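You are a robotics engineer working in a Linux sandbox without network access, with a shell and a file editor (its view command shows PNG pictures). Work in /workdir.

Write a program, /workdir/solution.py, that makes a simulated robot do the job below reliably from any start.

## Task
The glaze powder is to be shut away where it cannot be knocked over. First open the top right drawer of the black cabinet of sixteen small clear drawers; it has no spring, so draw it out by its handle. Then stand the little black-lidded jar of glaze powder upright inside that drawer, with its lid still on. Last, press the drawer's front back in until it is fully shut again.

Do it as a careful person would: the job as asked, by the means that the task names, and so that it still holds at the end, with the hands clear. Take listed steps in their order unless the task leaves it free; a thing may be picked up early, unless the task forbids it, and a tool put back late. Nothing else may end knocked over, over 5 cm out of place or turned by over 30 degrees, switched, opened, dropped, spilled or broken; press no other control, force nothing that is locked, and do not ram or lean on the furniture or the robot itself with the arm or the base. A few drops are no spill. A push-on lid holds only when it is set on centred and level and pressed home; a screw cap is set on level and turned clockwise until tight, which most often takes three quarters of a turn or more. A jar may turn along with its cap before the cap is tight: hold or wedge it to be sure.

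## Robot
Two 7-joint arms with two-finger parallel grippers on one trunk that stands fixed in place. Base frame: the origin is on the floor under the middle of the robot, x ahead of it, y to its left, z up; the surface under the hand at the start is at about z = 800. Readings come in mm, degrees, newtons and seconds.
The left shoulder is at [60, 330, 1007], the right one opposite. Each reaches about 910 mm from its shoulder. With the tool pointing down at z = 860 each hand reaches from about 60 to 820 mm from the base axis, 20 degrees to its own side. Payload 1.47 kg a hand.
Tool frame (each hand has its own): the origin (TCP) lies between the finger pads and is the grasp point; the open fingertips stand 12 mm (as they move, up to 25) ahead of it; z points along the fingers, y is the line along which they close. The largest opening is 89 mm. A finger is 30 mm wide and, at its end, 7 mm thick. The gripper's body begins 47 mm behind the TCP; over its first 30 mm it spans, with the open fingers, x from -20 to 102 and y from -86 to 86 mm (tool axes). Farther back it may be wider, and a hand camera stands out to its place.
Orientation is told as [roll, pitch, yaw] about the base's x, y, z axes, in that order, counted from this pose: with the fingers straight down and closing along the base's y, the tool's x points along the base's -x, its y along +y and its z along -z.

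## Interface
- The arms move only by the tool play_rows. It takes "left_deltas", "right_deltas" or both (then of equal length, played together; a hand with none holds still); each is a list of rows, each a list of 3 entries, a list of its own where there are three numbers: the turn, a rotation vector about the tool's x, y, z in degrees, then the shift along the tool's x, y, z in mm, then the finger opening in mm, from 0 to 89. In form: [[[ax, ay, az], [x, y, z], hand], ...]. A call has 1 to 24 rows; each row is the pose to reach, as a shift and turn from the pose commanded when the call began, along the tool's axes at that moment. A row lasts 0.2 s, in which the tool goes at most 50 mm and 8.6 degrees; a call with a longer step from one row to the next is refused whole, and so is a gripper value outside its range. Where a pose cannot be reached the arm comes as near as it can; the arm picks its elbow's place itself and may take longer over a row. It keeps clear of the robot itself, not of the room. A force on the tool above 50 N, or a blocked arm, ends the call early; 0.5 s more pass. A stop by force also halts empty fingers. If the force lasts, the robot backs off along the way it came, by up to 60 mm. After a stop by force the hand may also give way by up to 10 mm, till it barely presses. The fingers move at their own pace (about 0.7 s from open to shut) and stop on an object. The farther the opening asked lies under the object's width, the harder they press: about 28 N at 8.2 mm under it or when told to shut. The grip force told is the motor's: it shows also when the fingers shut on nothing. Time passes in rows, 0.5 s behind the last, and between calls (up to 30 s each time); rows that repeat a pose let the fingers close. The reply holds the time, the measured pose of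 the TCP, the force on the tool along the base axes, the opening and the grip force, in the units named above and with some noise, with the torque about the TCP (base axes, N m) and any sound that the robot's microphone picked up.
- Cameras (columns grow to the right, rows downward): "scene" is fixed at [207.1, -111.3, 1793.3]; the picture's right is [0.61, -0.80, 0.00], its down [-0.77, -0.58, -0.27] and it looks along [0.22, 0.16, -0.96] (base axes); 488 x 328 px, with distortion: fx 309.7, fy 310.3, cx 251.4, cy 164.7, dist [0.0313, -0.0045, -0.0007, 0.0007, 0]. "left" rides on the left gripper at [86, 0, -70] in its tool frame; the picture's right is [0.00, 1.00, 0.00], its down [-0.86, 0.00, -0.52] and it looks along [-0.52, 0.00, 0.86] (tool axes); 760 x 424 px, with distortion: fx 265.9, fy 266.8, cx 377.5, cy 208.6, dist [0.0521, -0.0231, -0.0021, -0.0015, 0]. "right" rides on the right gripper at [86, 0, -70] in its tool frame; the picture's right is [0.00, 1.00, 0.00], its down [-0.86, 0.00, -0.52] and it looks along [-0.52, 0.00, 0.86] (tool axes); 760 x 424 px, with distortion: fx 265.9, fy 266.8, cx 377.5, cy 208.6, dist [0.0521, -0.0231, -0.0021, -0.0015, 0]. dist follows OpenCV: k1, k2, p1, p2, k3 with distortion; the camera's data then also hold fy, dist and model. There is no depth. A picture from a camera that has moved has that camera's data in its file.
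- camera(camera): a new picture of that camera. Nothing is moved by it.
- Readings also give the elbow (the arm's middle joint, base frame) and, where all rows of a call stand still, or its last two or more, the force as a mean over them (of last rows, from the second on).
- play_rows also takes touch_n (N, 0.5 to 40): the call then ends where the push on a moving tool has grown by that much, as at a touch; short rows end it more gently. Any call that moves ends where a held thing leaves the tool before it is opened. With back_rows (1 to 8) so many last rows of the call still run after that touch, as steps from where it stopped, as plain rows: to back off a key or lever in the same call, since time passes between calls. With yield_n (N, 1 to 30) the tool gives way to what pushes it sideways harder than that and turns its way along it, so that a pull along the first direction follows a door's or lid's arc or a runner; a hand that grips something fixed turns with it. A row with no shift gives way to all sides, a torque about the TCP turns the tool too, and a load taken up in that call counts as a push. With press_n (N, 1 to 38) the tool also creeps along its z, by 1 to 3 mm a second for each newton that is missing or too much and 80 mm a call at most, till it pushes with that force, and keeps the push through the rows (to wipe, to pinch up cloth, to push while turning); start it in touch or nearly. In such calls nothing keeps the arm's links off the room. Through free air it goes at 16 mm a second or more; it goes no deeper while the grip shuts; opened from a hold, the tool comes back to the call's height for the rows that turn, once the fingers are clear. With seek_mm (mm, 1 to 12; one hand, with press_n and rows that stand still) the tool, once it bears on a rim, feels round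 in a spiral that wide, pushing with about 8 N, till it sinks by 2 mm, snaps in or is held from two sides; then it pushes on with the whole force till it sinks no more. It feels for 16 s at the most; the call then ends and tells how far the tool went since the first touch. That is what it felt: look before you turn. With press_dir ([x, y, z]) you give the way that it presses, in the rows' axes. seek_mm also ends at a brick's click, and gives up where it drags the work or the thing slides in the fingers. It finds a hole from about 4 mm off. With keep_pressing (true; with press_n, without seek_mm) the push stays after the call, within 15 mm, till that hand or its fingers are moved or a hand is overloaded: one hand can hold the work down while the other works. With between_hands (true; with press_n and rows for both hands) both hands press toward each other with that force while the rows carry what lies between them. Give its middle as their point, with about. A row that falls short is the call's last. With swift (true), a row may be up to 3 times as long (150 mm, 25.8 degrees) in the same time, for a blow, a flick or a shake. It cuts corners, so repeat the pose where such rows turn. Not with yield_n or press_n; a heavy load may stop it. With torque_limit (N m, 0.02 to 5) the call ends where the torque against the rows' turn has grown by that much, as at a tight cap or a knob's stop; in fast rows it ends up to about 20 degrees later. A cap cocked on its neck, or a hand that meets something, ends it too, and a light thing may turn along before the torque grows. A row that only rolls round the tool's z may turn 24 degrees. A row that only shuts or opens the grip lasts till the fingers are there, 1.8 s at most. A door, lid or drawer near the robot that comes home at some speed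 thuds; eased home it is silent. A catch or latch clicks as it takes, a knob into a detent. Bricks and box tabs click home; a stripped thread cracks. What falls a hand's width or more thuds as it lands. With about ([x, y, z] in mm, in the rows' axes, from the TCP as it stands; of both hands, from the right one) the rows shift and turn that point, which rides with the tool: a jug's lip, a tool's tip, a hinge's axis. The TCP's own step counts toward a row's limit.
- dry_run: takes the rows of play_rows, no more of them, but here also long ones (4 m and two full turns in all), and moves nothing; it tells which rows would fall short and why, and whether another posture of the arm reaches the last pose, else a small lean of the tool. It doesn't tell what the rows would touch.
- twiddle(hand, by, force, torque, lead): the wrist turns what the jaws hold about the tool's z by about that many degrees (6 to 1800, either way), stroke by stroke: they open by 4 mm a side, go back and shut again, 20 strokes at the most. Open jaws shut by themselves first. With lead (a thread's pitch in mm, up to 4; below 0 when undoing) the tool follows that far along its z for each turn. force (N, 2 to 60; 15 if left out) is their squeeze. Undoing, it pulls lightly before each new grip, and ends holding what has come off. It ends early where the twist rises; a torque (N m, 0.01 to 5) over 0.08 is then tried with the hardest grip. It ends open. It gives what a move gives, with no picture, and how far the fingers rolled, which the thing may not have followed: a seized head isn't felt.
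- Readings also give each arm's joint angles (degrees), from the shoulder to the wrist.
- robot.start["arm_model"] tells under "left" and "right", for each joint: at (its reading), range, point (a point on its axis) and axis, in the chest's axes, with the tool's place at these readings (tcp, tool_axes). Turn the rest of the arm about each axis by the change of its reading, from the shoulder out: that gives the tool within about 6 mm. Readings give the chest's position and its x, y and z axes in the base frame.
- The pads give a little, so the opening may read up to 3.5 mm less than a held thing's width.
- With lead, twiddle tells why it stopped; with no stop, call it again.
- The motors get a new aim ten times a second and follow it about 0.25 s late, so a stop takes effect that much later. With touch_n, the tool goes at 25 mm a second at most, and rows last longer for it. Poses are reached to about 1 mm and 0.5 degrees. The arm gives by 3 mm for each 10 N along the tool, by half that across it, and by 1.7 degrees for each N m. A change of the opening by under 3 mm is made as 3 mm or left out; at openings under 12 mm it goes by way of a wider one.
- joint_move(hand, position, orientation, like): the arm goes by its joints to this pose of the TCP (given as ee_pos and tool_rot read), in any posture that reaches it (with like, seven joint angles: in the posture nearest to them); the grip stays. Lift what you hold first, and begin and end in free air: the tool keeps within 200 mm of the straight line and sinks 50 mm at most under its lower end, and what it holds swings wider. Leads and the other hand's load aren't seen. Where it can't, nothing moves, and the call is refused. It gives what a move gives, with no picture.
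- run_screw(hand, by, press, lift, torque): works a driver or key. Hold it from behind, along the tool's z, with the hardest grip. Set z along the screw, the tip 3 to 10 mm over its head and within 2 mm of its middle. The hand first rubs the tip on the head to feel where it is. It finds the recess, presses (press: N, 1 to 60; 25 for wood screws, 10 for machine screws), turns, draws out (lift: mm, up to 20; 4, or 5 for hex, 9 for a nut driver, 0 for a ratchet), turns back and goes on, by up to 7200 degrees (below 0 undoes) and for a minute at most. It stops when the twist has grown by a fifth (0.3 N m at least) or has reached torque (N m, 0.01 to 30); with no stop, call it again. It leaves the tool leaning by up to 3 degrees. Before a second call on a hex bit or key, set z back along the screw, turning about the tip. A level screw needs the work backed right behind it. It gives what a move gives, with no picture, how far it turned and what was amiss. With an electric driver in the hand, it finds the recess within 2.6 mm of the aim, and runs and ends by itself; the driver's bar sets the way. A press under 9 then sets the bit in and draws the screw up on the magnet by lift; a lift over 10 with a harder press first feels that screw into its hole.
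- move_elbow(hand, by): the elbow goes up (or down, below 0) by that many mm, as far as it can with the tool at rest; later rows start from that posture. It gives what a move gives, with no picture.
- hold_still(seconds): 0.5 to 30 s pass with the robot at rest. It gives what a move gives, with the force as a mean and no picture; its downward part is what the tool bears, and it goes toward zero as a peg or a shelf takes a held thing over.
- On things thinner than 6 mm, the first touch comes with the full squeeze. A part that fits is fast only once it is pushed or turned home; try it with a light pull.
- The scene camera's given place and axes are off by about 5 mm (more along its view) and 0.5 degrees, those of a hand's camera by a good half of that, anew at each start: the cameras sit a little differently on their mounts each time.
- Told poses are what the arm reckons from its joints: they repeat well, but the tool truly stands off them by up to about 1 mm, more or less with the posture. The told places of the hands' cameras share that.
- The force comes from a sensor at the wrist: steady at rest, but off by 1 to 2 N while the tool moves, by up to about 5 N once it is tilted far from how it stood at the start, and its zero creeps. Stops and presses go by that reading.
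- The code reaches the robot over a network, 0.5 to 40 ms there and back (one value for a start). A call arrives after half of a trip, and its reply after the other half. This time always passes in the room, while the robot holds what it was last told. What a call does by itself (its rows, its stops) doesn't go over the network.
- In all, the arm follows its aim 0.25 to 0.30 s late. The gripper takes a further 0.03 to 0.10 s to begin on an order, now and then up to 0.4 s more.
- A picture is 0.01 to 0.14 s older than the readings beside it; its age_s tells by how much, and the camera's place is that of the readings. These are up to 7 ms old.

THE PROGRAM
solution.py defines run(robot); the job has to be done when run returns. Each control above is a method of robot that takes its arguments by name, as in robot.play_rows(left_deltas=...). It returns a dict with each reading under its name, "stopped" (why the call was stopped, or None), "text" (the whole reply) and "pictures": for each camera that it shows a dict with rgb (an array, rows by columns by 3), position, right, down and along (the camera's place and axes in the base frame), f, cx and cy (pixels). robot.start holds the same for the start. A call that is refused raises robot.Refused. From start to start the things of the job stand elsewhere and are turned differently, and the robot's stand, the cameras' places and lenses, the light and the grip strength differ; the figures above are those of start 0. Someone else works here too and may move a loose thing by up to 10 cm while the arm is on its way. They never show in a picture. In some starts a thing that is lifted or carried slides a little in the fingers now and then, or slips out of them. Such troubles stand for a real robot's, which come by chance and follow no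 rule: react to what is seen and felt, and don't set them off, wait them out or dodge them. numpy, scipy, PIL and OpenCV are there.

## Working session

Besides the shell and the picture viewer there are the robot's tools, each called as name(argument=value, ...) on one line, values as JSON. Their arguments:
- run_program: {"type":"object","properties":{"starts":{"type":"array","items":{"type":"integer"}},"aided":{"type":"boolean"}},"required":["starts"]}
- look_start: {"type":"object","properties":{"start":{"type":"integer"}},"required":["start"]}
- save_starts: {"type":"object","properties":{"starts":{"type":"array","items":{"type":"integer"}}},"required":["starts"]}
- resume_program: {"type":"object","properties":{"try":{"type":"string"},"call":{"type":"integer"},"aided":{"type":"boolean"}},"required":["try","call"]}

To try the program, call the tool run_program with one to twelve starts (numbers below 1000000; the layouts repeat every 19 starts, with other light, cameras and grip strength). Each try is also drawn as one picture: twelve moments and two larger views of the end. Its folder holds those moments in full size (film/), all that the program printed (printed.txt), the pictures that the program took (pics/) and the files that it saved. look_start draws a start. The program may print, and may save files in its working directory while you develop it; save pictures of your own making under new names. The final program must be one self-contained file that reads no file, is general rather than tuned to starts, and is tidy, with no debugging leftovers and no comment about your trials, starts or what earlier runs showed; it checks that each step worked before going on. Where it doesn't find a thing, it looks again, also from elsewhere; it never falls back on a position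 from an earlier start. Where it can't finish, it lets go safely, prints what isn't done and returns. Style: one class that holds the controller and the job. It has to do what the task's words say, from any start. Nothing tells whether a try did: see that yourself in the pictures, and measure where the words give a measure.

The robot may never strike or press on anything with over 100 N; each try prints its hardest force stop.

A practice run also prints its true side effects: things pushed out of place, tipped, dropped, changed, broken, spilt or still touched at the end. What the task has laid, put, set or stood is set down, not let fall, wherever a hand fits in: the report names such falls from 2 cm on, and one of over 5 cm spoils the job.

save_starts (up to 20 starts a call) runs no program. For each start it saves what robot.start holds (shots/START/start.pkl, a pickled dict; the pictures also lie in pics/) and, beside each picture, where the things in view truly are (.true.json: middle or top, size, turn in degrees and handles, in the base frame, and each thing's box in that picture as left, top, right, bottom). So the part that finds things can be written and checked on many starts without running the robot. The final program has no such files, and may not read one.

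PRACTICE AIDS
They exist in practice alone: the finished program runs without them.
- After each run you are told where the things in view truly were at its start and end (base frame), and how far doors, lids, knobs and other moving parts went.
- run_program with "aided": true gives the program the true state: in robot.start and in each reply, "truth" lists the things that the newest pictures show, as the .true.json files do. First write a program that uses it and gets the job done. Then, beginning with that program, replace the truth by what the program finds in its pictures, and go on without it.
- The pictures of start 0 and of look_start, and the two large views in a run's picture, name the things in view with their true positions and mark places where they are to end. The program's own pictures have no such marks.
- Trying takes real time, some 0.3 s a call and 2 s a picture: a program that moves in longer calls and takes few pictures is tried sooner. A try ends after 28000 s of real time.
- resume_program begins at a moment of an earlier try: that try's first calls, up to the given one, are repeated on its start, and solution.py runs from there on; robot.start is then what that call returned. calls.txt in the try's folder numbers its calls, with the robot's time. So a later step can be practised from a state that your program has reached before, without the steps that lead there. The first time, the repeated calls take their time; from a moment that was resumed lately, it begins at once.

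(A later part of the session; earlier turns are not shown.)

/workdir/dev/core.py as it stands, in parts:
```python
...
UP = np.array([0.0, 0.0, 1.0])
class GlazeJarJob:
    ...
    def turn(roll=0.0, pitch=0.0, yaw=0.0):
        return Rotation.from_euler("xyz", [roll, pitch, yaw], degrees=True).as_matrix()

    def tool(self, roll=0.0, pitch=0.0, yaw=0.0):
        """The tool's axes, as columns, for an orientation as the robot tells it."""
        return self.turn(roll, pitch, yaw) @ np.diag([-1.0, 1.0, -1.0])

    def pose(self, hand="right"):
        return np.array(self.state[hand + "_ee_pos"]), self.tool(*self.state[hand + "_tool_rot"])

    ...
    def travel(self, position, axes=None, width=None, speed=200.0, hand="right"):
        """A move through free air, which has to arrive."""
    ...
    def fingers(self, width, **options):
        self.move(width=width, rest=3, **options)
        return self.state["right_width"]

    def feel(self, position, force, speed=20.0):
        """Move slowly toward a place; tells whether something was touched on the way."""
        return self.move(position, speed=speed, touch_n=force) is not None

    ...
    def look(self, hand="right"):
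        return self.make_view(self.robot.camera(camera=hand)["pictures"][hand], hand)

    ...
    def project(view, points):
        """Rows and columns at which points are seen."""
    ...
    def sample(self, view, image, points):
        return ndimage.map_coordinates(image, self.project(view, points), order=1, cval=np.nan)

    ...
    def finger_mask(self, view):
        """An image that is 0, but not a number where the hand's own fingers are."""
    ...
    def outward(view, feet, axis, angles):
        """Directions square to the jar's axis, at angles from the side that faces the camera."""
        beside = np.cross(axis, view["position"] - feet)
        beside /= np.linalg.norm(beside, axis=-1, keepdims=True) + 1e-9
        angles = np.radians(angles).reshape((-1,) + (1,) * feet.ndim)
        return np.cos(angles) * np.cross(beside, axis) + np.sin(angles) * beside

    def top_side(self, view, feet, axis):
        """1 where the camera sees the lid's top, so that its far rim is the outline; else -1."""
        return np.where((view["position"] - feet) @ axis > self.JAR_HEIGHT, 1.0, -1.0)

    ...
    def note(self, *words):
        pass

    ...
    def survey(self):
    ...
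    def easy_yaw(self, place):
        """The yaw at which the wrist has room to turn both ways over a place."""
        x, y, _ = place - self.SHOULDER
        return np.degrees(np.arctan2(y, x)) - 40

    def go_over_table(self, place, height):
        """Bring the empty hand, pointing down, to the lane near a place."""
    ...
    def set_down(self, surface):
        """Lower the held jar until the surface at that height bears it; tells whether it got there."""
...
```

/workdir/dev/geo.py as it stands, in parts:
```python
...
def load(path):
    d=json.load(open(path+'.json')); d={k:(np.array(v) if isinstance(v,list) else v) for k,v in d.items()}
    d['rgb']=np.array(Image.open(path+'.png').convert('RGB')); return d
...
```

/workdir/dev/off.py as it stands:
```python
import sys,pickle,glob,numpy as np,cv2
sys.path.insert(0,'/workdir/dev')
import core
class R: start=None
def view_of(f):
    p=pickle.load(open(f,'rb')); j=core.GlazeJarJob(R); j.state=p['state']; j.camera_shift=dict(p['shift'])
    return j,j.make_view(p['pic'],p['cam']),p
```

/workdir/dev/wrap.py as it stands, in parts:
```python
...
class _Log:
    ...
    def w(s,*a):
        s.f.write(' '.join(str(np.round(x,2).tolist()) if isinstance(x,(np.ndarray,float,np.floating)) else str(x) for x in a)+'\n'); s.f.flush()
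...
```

```bash
cd /workdir; python - <<'EOF'
import pickle,cv2,numpy as np
ims=[pickle.load(open(f'/workdir/runs/{f}.pkl','rb'))['pic']['rgb'][:,:,::-1] for f in ['009_start6/v042','009_start6/v057','009_start14/v089','009_start14/v093']]
cv2.imwrite('/tmp/z.png',np.vstack([np.hstack(ims[:2]),np.hstack(ims[2:])]))
EOF
grep -o "the right wrist leant.*" runs/009_start6/log.txt | head -n 2
```

```text
the right wrist leant on something, up to 42 N']
the right wrist leant on something, up to 24 N']
```

View /tmp/z.png

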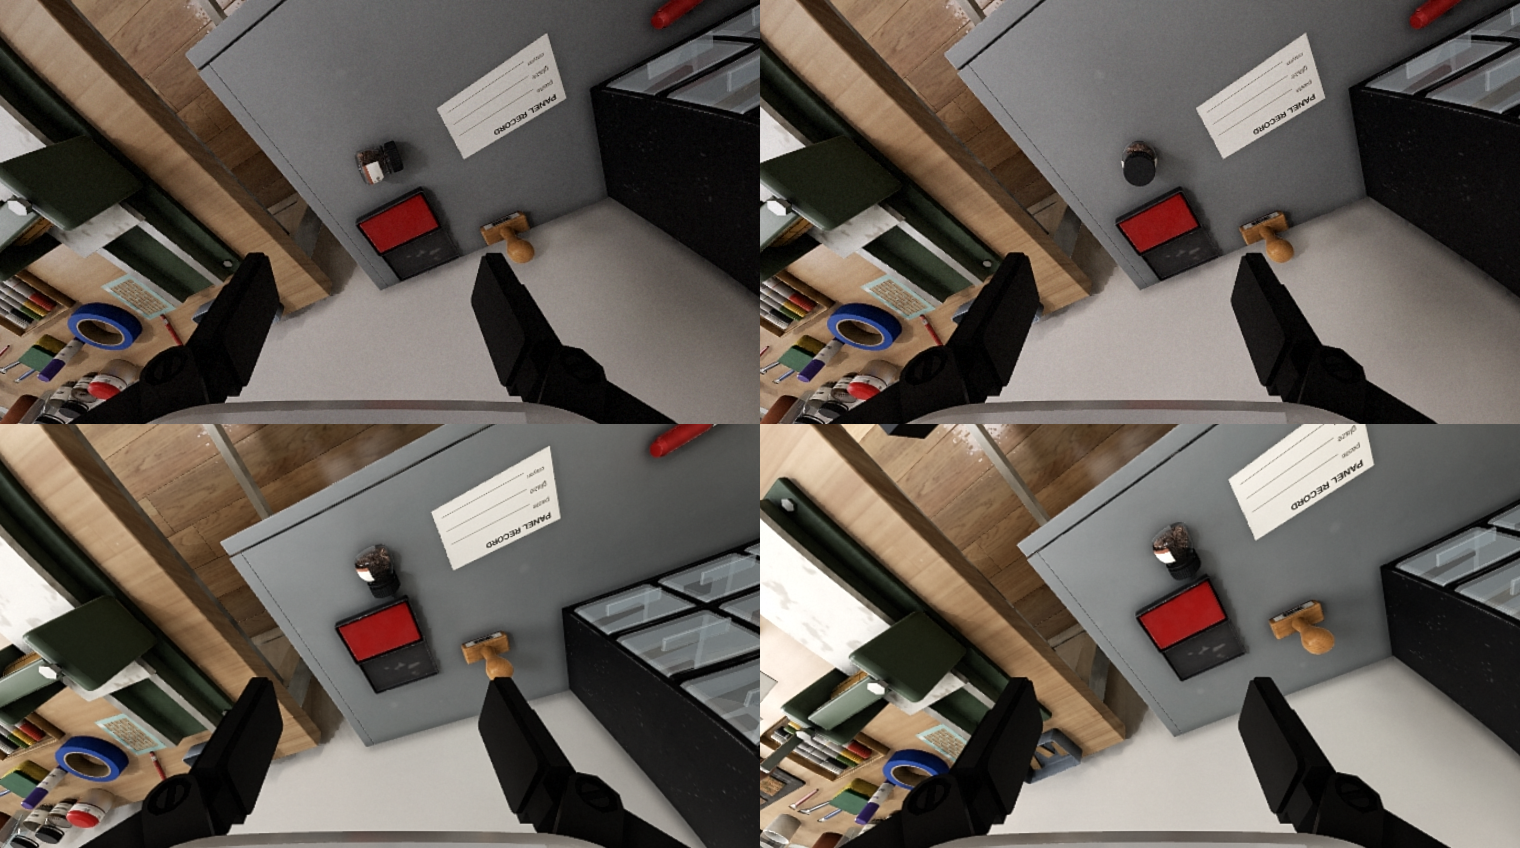

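```bash
cd /workdir; cat > dev/collect.py <<'EOF'

class _Collect(GlazeJarJob):
    def true_pose(s):
        T=s.robot.T; c=np.array(T['glaze powder jar']['centre']); l=np.array(T['lid']['centre']); a=l-c
        return c,a/np.linalg.norm(a)
    def yawto(s,p,y_to,pitch=0):
        y_from=s.y; n=int(abs(y_to-y_from)//80)+1
        for k in range(1,n+1): s.travel(p,s.tool(0,pitch if k==n else 0,y_from+(y_to-y_from)*k/n))
        s.y=y_to
    def views(s,g,az,low):
        rng=s.rng
        for d in (40,110,180,250):
            y=az-d+rng.uniform(-15,15); back=-np.array([np.cos(np.radians(y)),np.sin(np.radians(y)),0])
            try:
                s.yawto(g+260*UP+(60 if d<150 else 30)*back+np.append(rng.uniform(-40,40,2),0),y); s.look()
                p=rng.uniform(-26,-4) if d<150 else rng.uniform(-14,-4)
                s.yawto(g+130*UP,y,p); s.look()
                if low:
                    s.travel(g+85*UP); s.look(); s.feel(g+51*UP,4,25); s.look(); s.travel(g+130*UP)
            except RuntimeError as e: s.note('skip',e)
        s.yawto(g+130*UP,az-90)
    def run(s):
        s.survey(); s.rng=rng=np.random.default_rng(int(s.robot.start['right_ee_pos'][0]*10))
        s.go_over_table(s.jar,260); az=s.easy_yaw(s.jar)+40; s.y=az-40; s.look()
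        home=s.jar.copy(); home[0]=np.clip(home[0],s.origin[0]-190,s.origin[0]-120)
        for k in range(3):
            c,a=s.true_pose(); g=np.append(c[:2],800)
            if a[2]<0.5: break
            if k==0: s.views(g,az,True)
            s.yawto(g+130*UP,az-40); s.feel(g+51*UP,4,25); s.fingers(20); s.travel(g+75*UP,speed=50)
            g=home+[[60,-10,0],[10,70,0],[0,0,0]][k]
            s.yawto(g+75*UP,az-40-rng.uniform(90,150)); s.feel(g+40*UP,3,25); s.fingers(89); s.travel(g+130*UP)
            if k<2: s.views(g,az,k==0)
            ax=s.tool(0,-25,az-90); s.yawto(g+130*UP,az-90); s.travel(g+120*UP,ax); s.feel(g+51*UP,4,25); s.fingers(20)
            s.travel(g+100*UP,speed=50); s.travel(g+100*UP,s.tool(0,50,az-90))
            s.feel(g+20*UP,3,25); s.fingers(80); s.travel(s.pose()[0]+80*UP); s.robot.hold_still(seconds=2)
            s.travel(g+130*UP,s.tool(0,0,az-90),89); s.look(); c,a=s.true_pose(); g=np.append(c[:2],800)
            s.views(g,az,False); c,a=s.true_pose()
            lid=c+21*a; h=np.degrees(np.arctan2(a[1],a[0])); grip,tip=s.tool(0,-25,h+180),s.tool(0,50,h+180)
            s.travel(lid-16*grip[:,2]+80*UP,grip,70); s.feel(lid-16*grip[:,2],4,25); s.fingers(20); s.travel(s.pose()[0]+80*UP,speed=50)
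            s.travel(lid-16*tip[:,2]+80*UP,tip); s.set_down(800); s.fingers(80); s.travel(s.pose()[0]+80*UP,speed=60)
            s.travel(g+150*UP,s.tool(0,0,az-90),89); s.look()
def run(robot):
    lg=_Log(robot); job=_Collect(lg); lg.job=job; job.note=lambda *a: lg.w('   note',*a)
    try: job.run()
    except RuntimeError as e: print('ended',e)
EOF
cat dev/core.py dev/wrap.py dev/collect.py > solution.py
```

```text
(no output)
```

run_program(starts=[3,6,8,16,15], aided=true)

```text
start 3: the program ran to its end; ended at 175 s after 126 calls; force stops 0; side effects: powder jar tipped; picture: runs/010_start3/film.png
truly, at the start (base frame, mm): top right parts cabinet drawer middle [709.0, 24.0, 1048.0], slid to 0.0 (shut 0.0, open 125.0); glaze powder jar middle [549.0, -260.0, 824.0], turned -90.0 degrees; top right parts cabinet drawer inside top [710.0, 24.0, 1031.0], turned -90.0 degrees; model door step middle [667.0, 217.0, 1035.0], turned -99.0 degrees
truly, at the end (base frame, mm): top right parts cabinet drawer middle [709.0, 24.0, 1048.0], slid to 0.0 (shut 0.0, open 125.0); glaze powder jar middle [572.0, -249.0, 821.0], turned -166.0 degrees; top right parts cabinet drawer inside top [710.0, 24.0, 1031.0], turned -90.0 degrees; lid middle [574.0, -270.0, 819.0], turned -166.0 degrees; ink pad middle [699.0, -300.0, 808.0], turned -90.0 degrees; record board middle [579.0, -120.0, 801.0], turned -86.0 degrees; rubber stamp middle [749.0, -170.0, 839.0], turned -90.0 degrees; model kerbstone middle [667.0, 24.0, 964.0], turned -82.0 degrees; balsa strip middle [669.0, 25.0, 887.0], turned -83.0 degrees; third right parts cabinet drawer middle [709.0, 24.0, 902.0], slid to 0.0 (shut 0.0, open 125.0); model kerbstone middle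 [707.0, 24.0, 964.0], turned -96.0 degrees; model timber beam middle [665.0, 24.0, 816.0], turned -82.0 degrees; second right parts cabinet drawer middle [709.0, 24.0, 975.0], slid to 0.0 (shut 0.0, open 125.0); model door step middle [667.0, 217.0, 1035.0], turned -99.0 degrees; bottom right parts cabinet drawer middle [709.0, 24.0, 829.0], slid to 0.0 (shut 0.0, open 125.0); top second parts cabinet drawer middle [709.0, 218.0, 1048.0], slid to 0.0 (shut 0.0, open 125.0)
truly, parts that move: top right parts cabinet drawer slides from 0 (shut) to 125 (open) mm: 0 at the start, 0 to 0 on the way, 0 at the end; top second parts cabinet drawer slides from 0 (shut) to 125 (open) mm: 0 at the start, 0 to 0 on the way, 0 at the end; top left parts cabinet drawer slides from 0 (shut) to 125 (open) mm: 0 at the start, 0 to 0 on the way, 0 at the end; top third parts cabinet drawer slides from 0 (shut) to 125 (open) mm: 0 at the start, 0 to 0 on the way, 0 at the end; second second parts cabinet drawer slides from 0 (shut) to 125 (open) mm: 0 at the start, 0 to 0 on the way, 0 at the end; second left parts cabinet drawer slides from 0 (shut) to 125 (open) mm: 0 at the start, 0 to 0 on the way, 0 at the end; second right parts cabinet drawer slides from 0 (shut) to 125 (open) mm: 0 at the start, 0 to 0 on the way, 0 at the end; third right parts cabinet drawer slides from 0 (shut) to 125 (open) mm: 0 at the start, 0 to 0 on the way, 0 at the end
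ended a move was stopped (stopped in row 21 (right hand): the arm was blocked; the commanded pose is now the measured one)

start 6: the program ran to its end; ended at 174 s after 127 calls; force stops 0; side effects: powder jar tipped; picture: runs/010_start6/film.png
truly, at the start (base frame, mm): top right parts cabinet drawer middle [659.0, 24.0, 1048.0], slid to 0.0 (shut 0.0, open 125.0); glaze powder jar middle [518.0, -260.0, 824.0], turned -90.0 degrees; lid middle [518.0, -260.0, 845.0], turned -90.0 degrees; model door step middle [617.0, 217.0, 1035.0], turned -99.0 degrees; top third parts cabinet drawer middle [659.0, 121.0, 1048.0], slid to 0.0 (shut 0.0, open 125.0); model plank middle [614.0, 121.0, 959.0], turned -95.0 degrees; model kerbstone middle [617.0, 24.0, 964.0], turned -82.0 degrees; top second parts cabinet drawer middle [659.0, 218.0, 1048.0], slid to 0.0 (shut 0.0, open 125.0); model door step middle [660.0, 220.0, 1035.0], turned -83.0 degrees; model cobble middle [616.0, 315.0, 1036.0], turned -86.0 degrees; cork tile middle [618.0, 218.0, 960.0], turned -97.0 degrees; second right parts cabinet drawer middle [659.0, 24.0, 975.0], slid to 0.0 (shut 0.0, open 125.0); second third parts cabinet drawer middle [659.0, 121.0, 975.0], slid to 0.0 (shut 0.0, open 125.0)
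truly, at the end (base frame, mm): top right parts cabinet drawer middle [659.0, 24.0, 1048.0], slid to 0.0 (shut 0.0, open 125.0); glaze powder jar middle [520.0, -249.0, 821.0], turned -164.0 degrees; lid middle [523.0, -270.0, 819.0], turned -164.0 degrees; ink pad middle [668.0, -300.0, 808.0], turned -90.0 degrees; record board middle [548.0, -120.0, 801.0], turned -86.0 degrees; rubber stamp middle [718.0, -170.0, 839.0], turned -90.0 degrees; model door step middle [617.0, 217.0, 1035.0], turned -99.0 degrees; model kerbstone middle [617.0, 24.0, 964.0], turned -82.0 degrees; balsa strip middle [619.0, 25.0, 887.0], turned -83.0 degrees; top second parts cabinet drawer middle [659.0, 218.0, 1048.0], slid to 0.0 (shut 0.0, open 125.0); second right parts cabinet drawer middle [659.0, 24.0, 975.0], slid to 0.0 (shut 0.0, open 125.0); third right parts cabinet drawer middle [659.0, 24.0, 902.0], slid to 0.0 (shut 0.0, open 125.0); model door step middle [660.0, 220.0, 1035.0], turned -83.0 degrees; model timber beam middle [615.0, 24.0, 816.0], turned -82.0 degrees; top third parts cabinet drawer middle [659.0, 121.0, 1048.0], slid to 0.0 (shut 0.0, open 125.0); bottom right parts cabinet drawer middle [659.0, 24.0, 829.0], slid to 0.0 (shut 0.0, open 125.0)
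truly, parts that move: top right parts cabinet drawer slides from 0 (shut) to 125 (open) mm: 0 at the start, 0 to 0 on the way, 0 at the end; top third parts cabinet drawer slides from 0 (shut) to 125 (open) mm: 0 at the start, 0 to 0 on the way, 0 at the end; top second parts cabinet drawer slides from 0 (shut) to 125 (open) mm: 0 at the start, 0 to 0 on the way, 0 at the end; second right parts cabinet drawer slides from 0 (shut) to 125 (open) mm: 0 at the start, 0 to 0 on the way, 0 at the end; second third parts cabinet drawer slides from 0 (shut) to 125 (open) mm: 0 at the start, 0 to 0 on the way, 0 at the end; top left parts cabinet drawer slides from 0 (shut) to 125 (open) mm: 0 at the start, 0 to 0 on the way, 0 at the end; second second parts cabinet drawer slides from 0 (shut) to 125 (open) mm: 0 at the start, 0 to 0 on the way, 0 at the end; second left parts cabinet drawer slides from 0 (shut) to 125 (open) mm: 0 at the start, 0 to 0 on the way, 0 at the end
ended a move was stopped (stopped in row 21 (right hand): the arm was blocked (forearm on something outside); the commanded pose is now the measured one)

start 8: the program ran to its end; ended at 175 s after 125 calls; force stops 0; side effects: powder jar tipped; picture: runs/010_start8/film.png
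truly, at the start (base frame, mm): top right parts cabinet drawer middle [709.0, 24.0, 1048.0], slid to 0.0 (shut 0.0, open 125.0); glaze powder jar middle [531.0, -260.0, 824.0], turned -90.0 degrees; top right parts cabinet drawer inside top [710.0, 24.0, 1031.0], turned -90.0 degrees
truly, at the end (base frame, mm): top right parts cabinet drawer middle [709.0, 24.0, 1048.0], slid to 0.0 (shut 0.0, open 125.0); glaze powder jar middle [578.0, -249.0, 821.0], turned -164.0 degrees; top right parts cabinet drawer inside top [710.0, 24.0, 1031.0], turned -90.0 degrees; lid middle [580.0, -269.0, 819.0], turned -164.0 degrees; ink pad middle [692.0, -304.0, 808.0], turned -93.0 degrees; record board middle [561.0, -120.0, 801.0], turned -86.0 degrees; rubber stamp middle [731.0, -170.0, 839.0], turned -90.0 degrees; balsa strip middle [669.0, 25.0, 887.0], turned -83.0 degrees; model kerbstone middle [667.0, 24.0, 964.0], turned -82.0 degrees; third right parts cabinet drawer middle [709.0, 24.0, 902.0], slid to 0.0 (shut 0.0, open 125.0); model kerbstone middle [707.0, 24.0, 964.0], turned -96.0 degrees; model timber beam middle [665.0, 24.0, 816.0], turned -82.0 degrees; second right parts cabinet drawer middle [709.0, 24.0, 975.0], slid to 0.0 (shut 0.0, open 125.0); bottom right parts cabinet drawer middle [709.0, 24.0, 829.0], slid to 0.0 (shut 0.0, open 125.0); model door step middle [667.0, 217.0, 1035.0], turned -99.0 degrees; top second parts cabinet drawer middle [709.0, 218.0, 1048.0], slid to 0.0 (shut 0.0, open 125.0)
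truly, parts that move: top right parts cabinet drawer slides from 0 (shut) to 125 (open) mm: 0 at the start, 0 to 0 on the way, 0 at the end; top second parts cabinet drawer slides from 0 (shut) to 125 (open) mm: 0 at the start, 0 to 0 on the way, 0 at the end; top left parts cabinet drawer slides from 0 (shut) to 125 (open) mm: 0 at the start, 0 to 0 on the way, 0 at the end; top third parts cabinet drawer slides from 0 (shut) to 125 (open) mm: 0 at the start, 0 to 0 on the way, 0 at the end; second second parts cabinet drawer slides from 0 (shut) to 125 (open) mm: 0 at the start, 0 to 0 on the way, 0 at the end; second left parts cabinet drawer slides from 0 (shut) to 125 (open) mm: 0 at the start, 0 to 0 on the way, 0 at the end; second third parts cabinet drawer slides from 0 (shut) to 125 (open) mm: 0 at the start, 0 to 0 on the way, 0 at the end; second right parts cabinet drawer slides from 0 (shut) to 125 (open) mm: 0 at the start, 0 to 0 on the way, 0 at the end
ended a move was stopped (stopped in row 20 (right hand): the arm was blocked; the commanded pose is now the measured one)

start 16: the program ran to its end; ended at 185 s after 132 calls; force stops 0; side effects: powder jar tipped; picture: runs/010_start16/film.png
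truly, at the start (base frame, mm): top right parts cabinet drawer middle [709.0, 24.0, 1048.0], slid to 0.0 (shut 0.0, open 125.0); glaze powder jar middle [499.0, -260.0, 824.0], turned -90.0 degrees; top right parts cabinet drawer inside top [711.0, 24.0, 1031.0], turned -90.0 degrees; lid middle [499.0, -260.0, 845.0], turned -90.0 degrees
truly, at the end (base frame, mm): top right parts cabinet drawer middle [709.0, 24.0, 1048.0], slid to 0.0 (shut 0.0, open 125.0); glaze powder jar middle [552.0, -260.0, 821.0], turned 144.0 degrees; top right parts cabinet drawer inside top [711.0, 24.0, 1031.0], turned -90.0 degrees; lid middle [539.0, -276.0, 819.0], turned 144.0 degrees; ink pad middle [658.0, -302.0, 808.0], turned -92.0 degrees; record board middle [529.0, -120.0, 801.0], turned -86.0 degrees; rubber stamp middle [699.0, -170.0, 839.0], turned -90.0 degrees; balsa strip middle [669.0, 24.0, 887.0], turned -83.0 degrees; model kerbstone middle [667.0, 24.0, 964.0], turned -82.0 degrees; model door step middle [667.0, 216.0, 1035.0], turned -99.0 degrees; model timber beam middle [665.0, 24.0, 816.0], turned -82.0 degrees; third right parts cabinet drawer middle [709.0, 24.0, 902.0], slid to 0.0 (shut 0.0, open 125.0); second right parts cabinet drawer middle [709.0, 24.0, 975.0], slid to 0.0 (shut 0.0, open 125.0); bottom right parts cabinet drawer middle [709.0, 24.0, 829.0], slid to 0.0 (shut 0.0, open 125.0); top second parts cabinet drawer middle [709.0, 218.0, 1048.0], slid to 0.0 (shut 0.0, open 125.0); top left parts cabinet drawer middle [709.0, 315.0, 1048.0], slid to 0.0 (shut 0.0, open 125.0)
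truly, parts that move: top right parts cabinet drawer slides from 0 (shut) to 125 (open) mm: 0 at the start, 0 to 0 on the way, 0 at the end; top second parts cabinet drawer slides from 0 (shut) to 125 (open) mm: 0 at the start, 0 to 0 on the way, 0 at the end; top left parts cabinet drawer slides from 0 (shut) to 125 (open) mm: 0 at the start, 0 to 0 on the way, 0 at the end; top third parts cabinet drawer slides from 0 (shut) to 125 (open) mm: 0 at the start, 0 to 0 on the way, 0 at the end; second second parts cabinet drawer slides from 0 (shut) to 125 (open) mm: 0 at the start, 0 to 0 on the way, 0 at the end; second left parts cabinet drawer slides from 0 (shut) to 125 (open) mm: 0 at the start, 0 to 0 on the way, 0 at the end; second right parts cabinet drawer slides from 0 (shut) to 125 (open) mm: 0 at the start, 0 to 0 on the way, 0 at the end; third right parts cabinet drawer slides from 0 (shut) to 125 (open) mm: 0 at the start, 0 to 0 on the way, 0 at the end
ended the right hand does not reach [547.0, -267.0, 909.0]

start 15: the program ran to its end; ended at 431 s after 265 calls; force stops 0; side effects: none; picture: runs/010_start15/film.png
truly, at the start (base frame, mm): top right parts cabinet drawer middle [609.0, 24.0, 1048.0], slid to 0.0 (shut 0.0, open 125.0); glaze powder jar middle [435.0, -260.0, 824.0], turned -90.0 degrees; top right parts cabinet drawer inside top [611.0, 24.0, 1031.0], turned -90.0 degrees; model door step middle [567.0, 216.0, 1035.0], turned -99.0 degrees; model kerbstone middle [567.0, 24.0, 964.0], turned -82.0 degrees; lid middle [435.0, -260.0, 845.0], turned -90.0 degrees; top third parts cabinet drawer middle [609.0, 121.0, 1048.0], slid to 0.0 (shut 0.0, open 125.0); second right parts cabinet drawer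 middle [609.0, 24.0, 975.0], slid to 0.0 (shut 0.0, open 125.0); top second parts cabinet drawer middle [609.0, 218.0, 1048.0], slid to 0.0 (shut 0.0, open 125.0); model door step middle [610.0, 220.0, 1035.0], turned -83.0 degrees; model cobble middle [566.0, 315.0, 1036.0], turned -86.0 degrees; model plank middle [564.0, 121.0, 959.0], turned -95.0 degrees; record board middle [465.0, -120.0, 801.0], turned -86.0 degrees; cork tile middle [568.0, 218.0, 960.0], turned -97.0 degrees; balsa strip middle [569.0, 24.0, 887.0], turned -83.0 degrees; top left parts cabinet drawer middle [609.0, 315.0, 1048.0], slid to 0.0 (shut 0.0, open 125.0)
truly, at the end (base frame, mm): top right parts cabinet drawer middle [609.0, 24.0, 1048.0], slid to 0.0 (shut 0.0, open 125.0); glaze powder jar middle [407.0, -257.0, 824.0], turned -49.0 degrees; top right parts cabinet drawer inside top [611.0, 24.0, 1031.0], turned -90.0 degrees; lid middle [407.0, -257.0, 845.0], turned -49.0 degrees; record board middle [465.0, -120.0, 801.0], turned -86.0 degrees; ink pad middle [593.0, -303.0, 808.0], turned -92.0 degrees; rubber stamp middle [635.0, -170.0, 839.0], turned -90.0 degrees; model door step middle [567.0, 216.0, 1035.0], turned -99.0 degrees; top second parts cabinet drawer middle [609.0, 218.0, 1048.0], slid to 0.0 (shut 0.0, open 125.0); top left parts cabinet drawer middle [609.0, 315.0, 1048.0], slid to 0.0 (shut 0.0, open 125.0); model door step middle [610.0, 220.0, 1035.0], turned -83.0 degrees; top third parts cabinet drawer middle [609.0, 121.0, 1048.0], slid to 0.0 (shut 0.0, open 125.0); model kerbstone middle [567.0, 24.0, 964.0], turned -82.0 degrees; balsa strip middle [569.0, 24.0, 887.0], turned -83.0 degrees; second right parts cabinet drawer middle [609.0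, 24.0, 975.0], slid to 0.0 (shut 0.0, open 125.0); model timber beam middle [565.0, 24.0, 816.0], turned -82.0 degrees
truly, parts that move: top right parts cabinet drawer slides from 0 (shut) to 125 (open) mm: 0 at the start, 0 to 0 on the way, 0 at the end; top third parts cabinet drawer slides from 0 (shut) to 125 (open) mm: 0 at the start, 0 to 0 on the way, 0 at the end; second right parts cabinet drawer slides from 0 (shut) to 125 (open) mm: 0 at the start, 0 to 0 on the way, 0 at the end; top second parts cabinet drawer slides from 0 (shut) to 125 (open) mm: 0 at the start, 0 to 0 on the way, 0 at the end; top left parts cabinet drawer slides from 0 (shut) to 125 (open) mm: 0 at the start, 0 to 0 on the way, 0 at the end; second second parts cabinet drawer slides from 0 (shut) to 125 (open) mm: 0 at the start, 0 to 0 on the way, 0 at the end; second left parts cabinet drawer slides from 0 (shut) to 125 (open) mm: 0 at the start, 0 to 0 on the way, 0 at the end; second third parts cabinet drawer slides from 0 (shut) to 125 (open) mm: 0 at the start, 0 to 0 on the way, 0 at the end
```

```bash
cd /workdir; cat > dev/data.py <<'EOF'
import sys,json; sys.path.insert(0,'/workdir/dev')
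from off import *
def truth_pose(p):
    T=p['truth']; J=T['glaze powder jar']; c=np.array(J['centre'])
    if J['tilt']<3: a=core.UP
    elif J['tilt']>85 and 'lid' in T and abs(np.linalg.norm(np.array(T['lid']['centre'])-c)-21)<2 and T['lid']['centre'][2]<825:
        a=np.array(T['lid']['centre'])-c; a[2]=0; a=a/np.linalg.norm(a)*0.9966; a[2]=-0.082
    else: return None
    return c-24*a,a
def files():
    return sorted(glob.glob('/workdir/runs/010_start*/v*.pkl'))+sorted(glob.glob('/workdir/runs/009_start*/v*.pkl'))+sorted(glob.glob('/workdir/runs/006_start*/v0[0123]*.pkl'))
def load(f):
    j,v,p=view_of(f)
    if not p['truth'] or p['cam']!='right' or v['width']<44: return None
    t=truth_pose(p)
    if t is None: return None
    q=j.project(v,t[0]+24*t[1])
    if not(15<q[0]<380 and 20<q[1]<740) or np.linalg.norm(v['tcp'][:2]-t[0][:2])>200: return None
    return j,v,t[0],t[1]
def crop(j,v,c,size=150,half=50):
    q=j.project(v,c); s=half*v['f']/((c-v['position'])@v['along'])
    M=np.array([[size/2/s,0,size/2-q[1]*size/2/s],[0,size/2/s,size/2-q[0]*size/2/s]])
    return cv2.warpAffine((255*(v['rgb'][:,:,::-1]/255)**0.7).astype(np.uint8),M,(size,size),flags=cv2.INTER_CUBIC),M
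def sheet(ims,n=10):
    ims=list(ims)
    while len(ims)%n: ims.append(0*ims[0])
    cv2.imwrite('/tmp/z.png',np.vstack([np.hstack(ims[i:i+n]) for i in range(0,len(ims),n)]))
EOF
python - <<'EOF'
import sys; sys.path.insert(0,'/workdir/dev')
from data import *
S=[];L=[]
for f in files():
    if '006_' in f: continue
    d=load(f)
    if d is None: continue
    j,v,ft,a=d
    (S if a[2]>.5 else L).append(crop(j,v,ft+24*a)[0])
print(len(S),len(L))
sheet(S[::max(1,len(S)//40)][:40]+L[::max(1,len(L)//30)][:30])
EOF
```

```text
161 74
```

View /tmp/z.png

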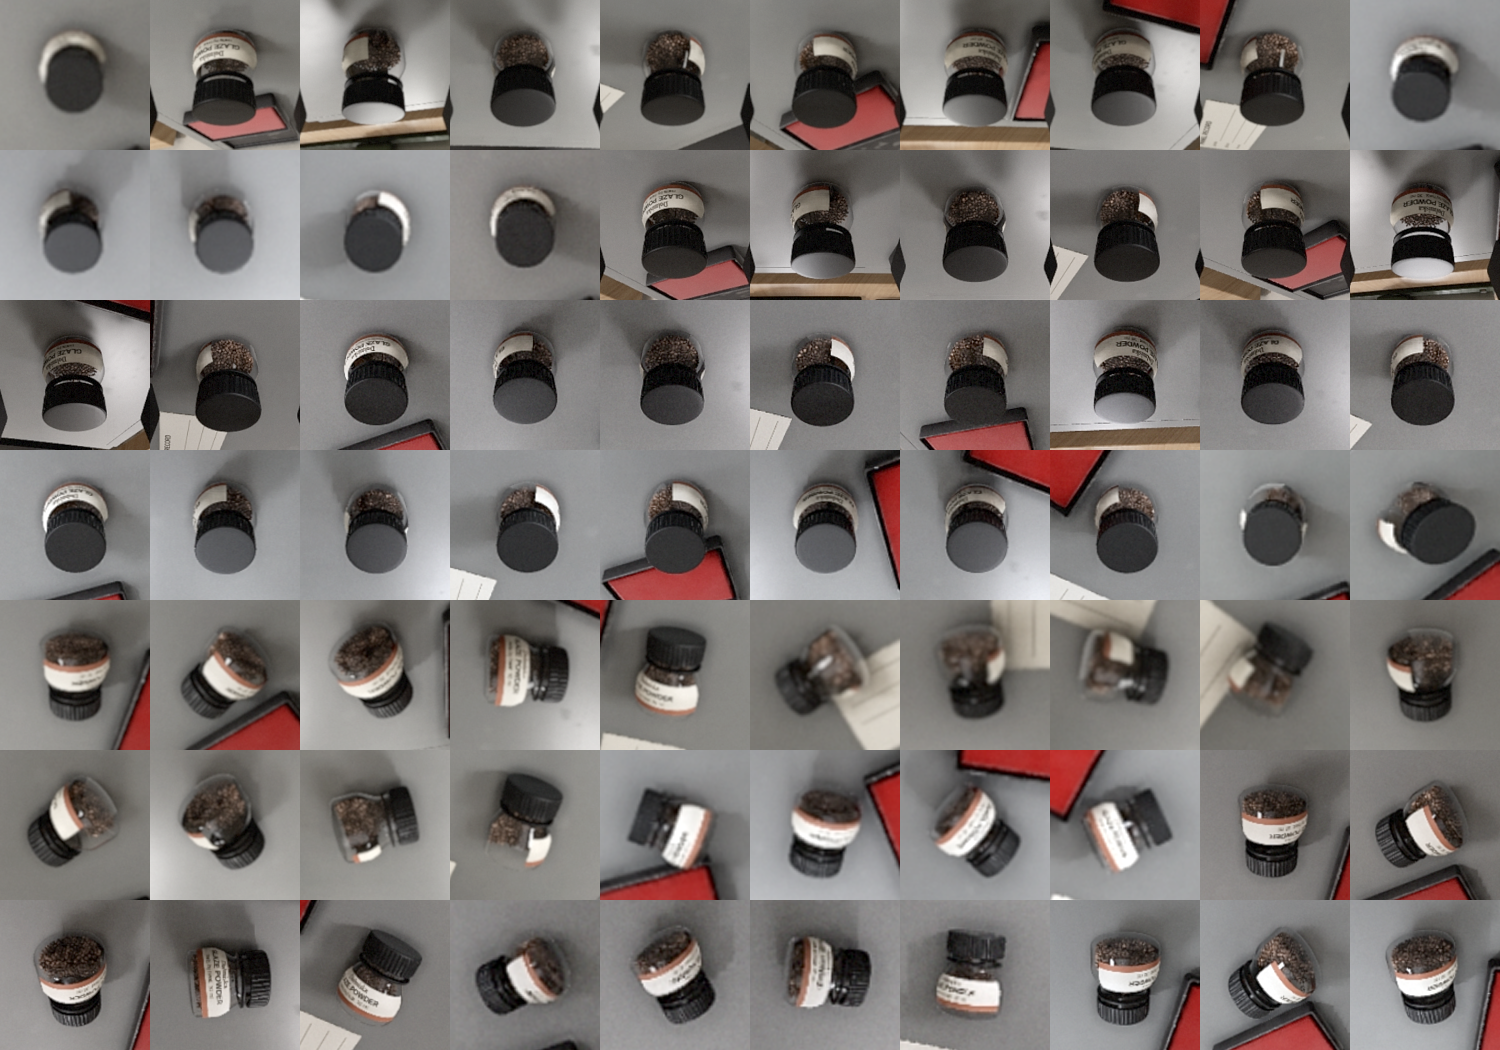

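```bash
cd /workdir; cat > dev/t3.py <<'EOF'
import sys; sys.path.insert(0,'/workdir/dev')
from data import *
from multiprocessing import Pool
UP=core.UP
class J(core.GlazeJarJob):
    def maps(self,view):
        rgb=np.log(cv2.GaussianBlur(view['rgb'].astype(np.float32),(0,0),1.0)+10)
        mask=self.finger_mask(view)
        view['light']=rgb.max(axis=2)+mask
        warm=rgb[...,0]-rgb[...,2]
        view['warm']=warm+mask
    def outline(self,view,feet,axis,gap):
        """points gap outside the lid's and the body's outline"""
        top=self.top_side(view,feet,axis)[...,None]
        def ring(r,h,angles): return feet+h*axis+r*self.outward(view,feet,axis,angles)
        lid=np.concatenate([ring((18.3+0.8*gap)*top,50.5+0.7*gap,np.arange(105,256,25)),ring(18.3+gap,48,[-85,85]),ring(18.3+gap,41,[-85,85])])
        body=np.concatenate([ring(20+gap,18,[-80,80]),ring(22+gap,7,[-80,80]),ring((20+0.8*gap)*top,2-0.7*gap,np.arange(-50,51,25))])
        return lid,body
    def jar_scores(self,view,feet,axis,parts=False):
        def ring(r,h,angles): return feet+h*axis+r*self.outward(view,feet,axis,angles)
        L=lambda p:self.sample(view,view['light'],p); W=lambda p:self.sample(view,view['warm'],p)
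        top=self.top_side(view,feet,axis)[...,None]
        lid=np.concatenate([ring(13*top,48,np.arange(90,271,45)),ring(15,46,[-80,-40,0,40,80]),ring(17,41,[-60,-20,20,60])])
        body=np.concatenate([ring(19,11,[-60,-30,0,30,60]),ring(18,20,[-45,-15,15,45])])
        ol,ob=self.outline(view,feet,axis,4.0); out=np.concatenate([ol,ob])
        lo,wo=L(out),W(out)
        ground=np.nanmedian(lo,axis=0); cast=np.nanmedian(wo,axis=0)
        dark=np.sort(L(lid),axis=0)[-3:].mean(axis=0)
        black=1-((np.abs(W(lid)-cast).mean(axis=0)-0.1)/0.2).clip(0,1)
        rim=np.nan_to_num(((L(ol)-dark)/0.8).clip(0,1),nan=0.3).mean(axis=0)
        lb,wb=L(body)-ground,W(body)-cast
        filled=(np.maximum(np.abs(lb)/0.5*(lb>0),wb/0.15)*(wb<0.7)).clip(0,1).mean(axis=0)
        plain=np.nan_to_num((1.3-np.abs(lo-ground)/0.6-np.abs(wo-cast)/0.2).clip(0,1),nan=0.3).mean(axis=0)
        if parts: return np.nan_to_num([black,rim,filled,plain])
        return np.nan_to_num(black*rim*filled*plain)
def hyp(j,v,middle,radius):
    steps=np.arange(-radius,radius+1,3.); g=middle+np.stack(np.broadcast_arrays(steps[:,None],steps,0.),-1).reshape(-1,3)
    thr=np.nanmedian(j.sample(v,v['light'],g))-0.4
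    out=[]
    for axis,h in [(UP,44.5)]+[(j.turn(0,4.7,k)[:,0],18.8) for k in range(0,360,15)]:
        lids=g+h*UP; feet=lids[j.sample(v,v['light'],lids)<thr]-44.5*axis
        if len(feet): out.append((feet,axis,j.jar_scores(v,feet,axis)))
    return out
def one(f):
    import warnings; warnings.simplefilter('ignore')
    d=load(f)
    if d is None: return None
    j,v,ft,a=d; j.__class__=J; j.maps(v); c=ft+24*a
    base=np.append(c[:2],800 if c[2]<900 else 1031)
    t=w=fa=0; bp=None; fp=None
    for feet,axis,s in hyp(j,v,base+[1,1,0],200):
        dist=np.linalg.norm(feet+24*axis-c,axis=1); good=(dist<9)&(axis@a>0.9); near=(dist<50)&((axis@a<0.7)); far=dist>=50
        if good.any() and s[good].max()>t: t=s[good].max(); bp=j.jar_scores(v,feet[good][[s[good].argmax()]],axis,True)[:,0]
        if near.any(): w=max(w,s[near].max())
        if far.any() and s[far].max()>fa: fa=s[far].max(); fp=feet[far][s[far].argmax()]
    return f,a[2]>.5,v['tcp'][2]-base[2],t,w,fa,bp,base[2],v['axes'][:,1],fp
if __name__=='__main__':
    R_=[x for x in Pool(2).map(one,files()[::int(sys.argv[1])]) if x]
    pickle.dump(R_,open('/tmp/r.pkl','wb'))
    for st in(True,False):
      for lo,hi,dr in((0,60,0),(60,100,0),(100,200,0),(200,400,0),(0,400,1)):
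        r=np.array([x[3:6] for x in R_ if x[1]==st and lo<x[2]<=hi and (x[7]>900)==dr and (not st or hi>200 or x[8][1]>.5)])
        if len(r): print(st,hi,dr,len(r),'true min %.2f p10 %.2f med %.2f | wrongpose max %.2f wins %d | false max %.2f wins %d'%(r[:,0].min(),np.percentile(r[:,0],10),np.median(r[:,0]),r[:,1].max(),(r[:,1]>r[:,0]).sum(),r[:,2].max(),(r[:,2]>r[:,0]).sum()))
EOF
time python dev/t3.py 1
```

```text
True 60 0 20 true min 0.24 p10 0.28 med 0.38 | wrongpose max 0.35 wins 0 | false max 0.26 wins 0
True 100 0 21 true min 0.24 p10 0.38 med 0.45 | wrongpose max 0.42 wins 0 | false max 0.21 wins 0
True 200 0 21 true min 0.34 p10 0.47 med 0.81 | wrongpose max 0.33 wins 0 | false max 0.20 wins 0
True 400 0 63 true min 0.29 p10 0.59 med 0.72 | wrongpose max 0.58 wins 0 | false max 0.26 wins 0
True 400 1 9 true min 0.78 p10 0.78 med 0.88 | wrongpose max 0.65 wins 0 | false max 0.27 wins 0
False 200 0 39 true min 0.35 p10 0.55 med 0.70 | wrongpose max 0.48 wins 0 | false max 0.30 wins 0
False 400 0 35 true min 0.24 p10 0.56 med 0.69 | wrongpose max 0.45 wins 0 | false max 0.26 wins 0
real	2m0.067s
user	3m49.917s
sys	0m1.945s
```

```bash
cd /workdir; python - <<'EOF'
import sys; sys.path.insert(0,'/workdir/dev')
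from data import *
R_=pickle.load(open('/tmp/r.pkl','rb'))
R_=[x for x in R_ if x[2]>100 and (not x[1] or x[2]>200 or x[8][1]>.5)]
ims=[]
for x in sorted(R_,key=lambda x:x[3])[:12]:
    j,v,ft,a=load(x[0]); im=crop(j,v,ft+24*a,200,60)[0]
    cv2.putText(im,'%.2f '%x[3]+' '.join('%d'%(100*k) for k in x[6]),(2,14),0,.45,(0,255,255),1); ims.append(im)
for x in sorted(R_,key=lambda x:-x[5])[:6]:
    j,v,ft,a=load(x[0]); im=crop(j,v,x[9]+[0,0,10],200,80)[0]
    cv2.putText(im,'false %.2f '%x[5],(2,14),0,.45,(0,255,255),1); ims.append(im)
sheet(ims,6)
EOF
```

```text
(no output)
```

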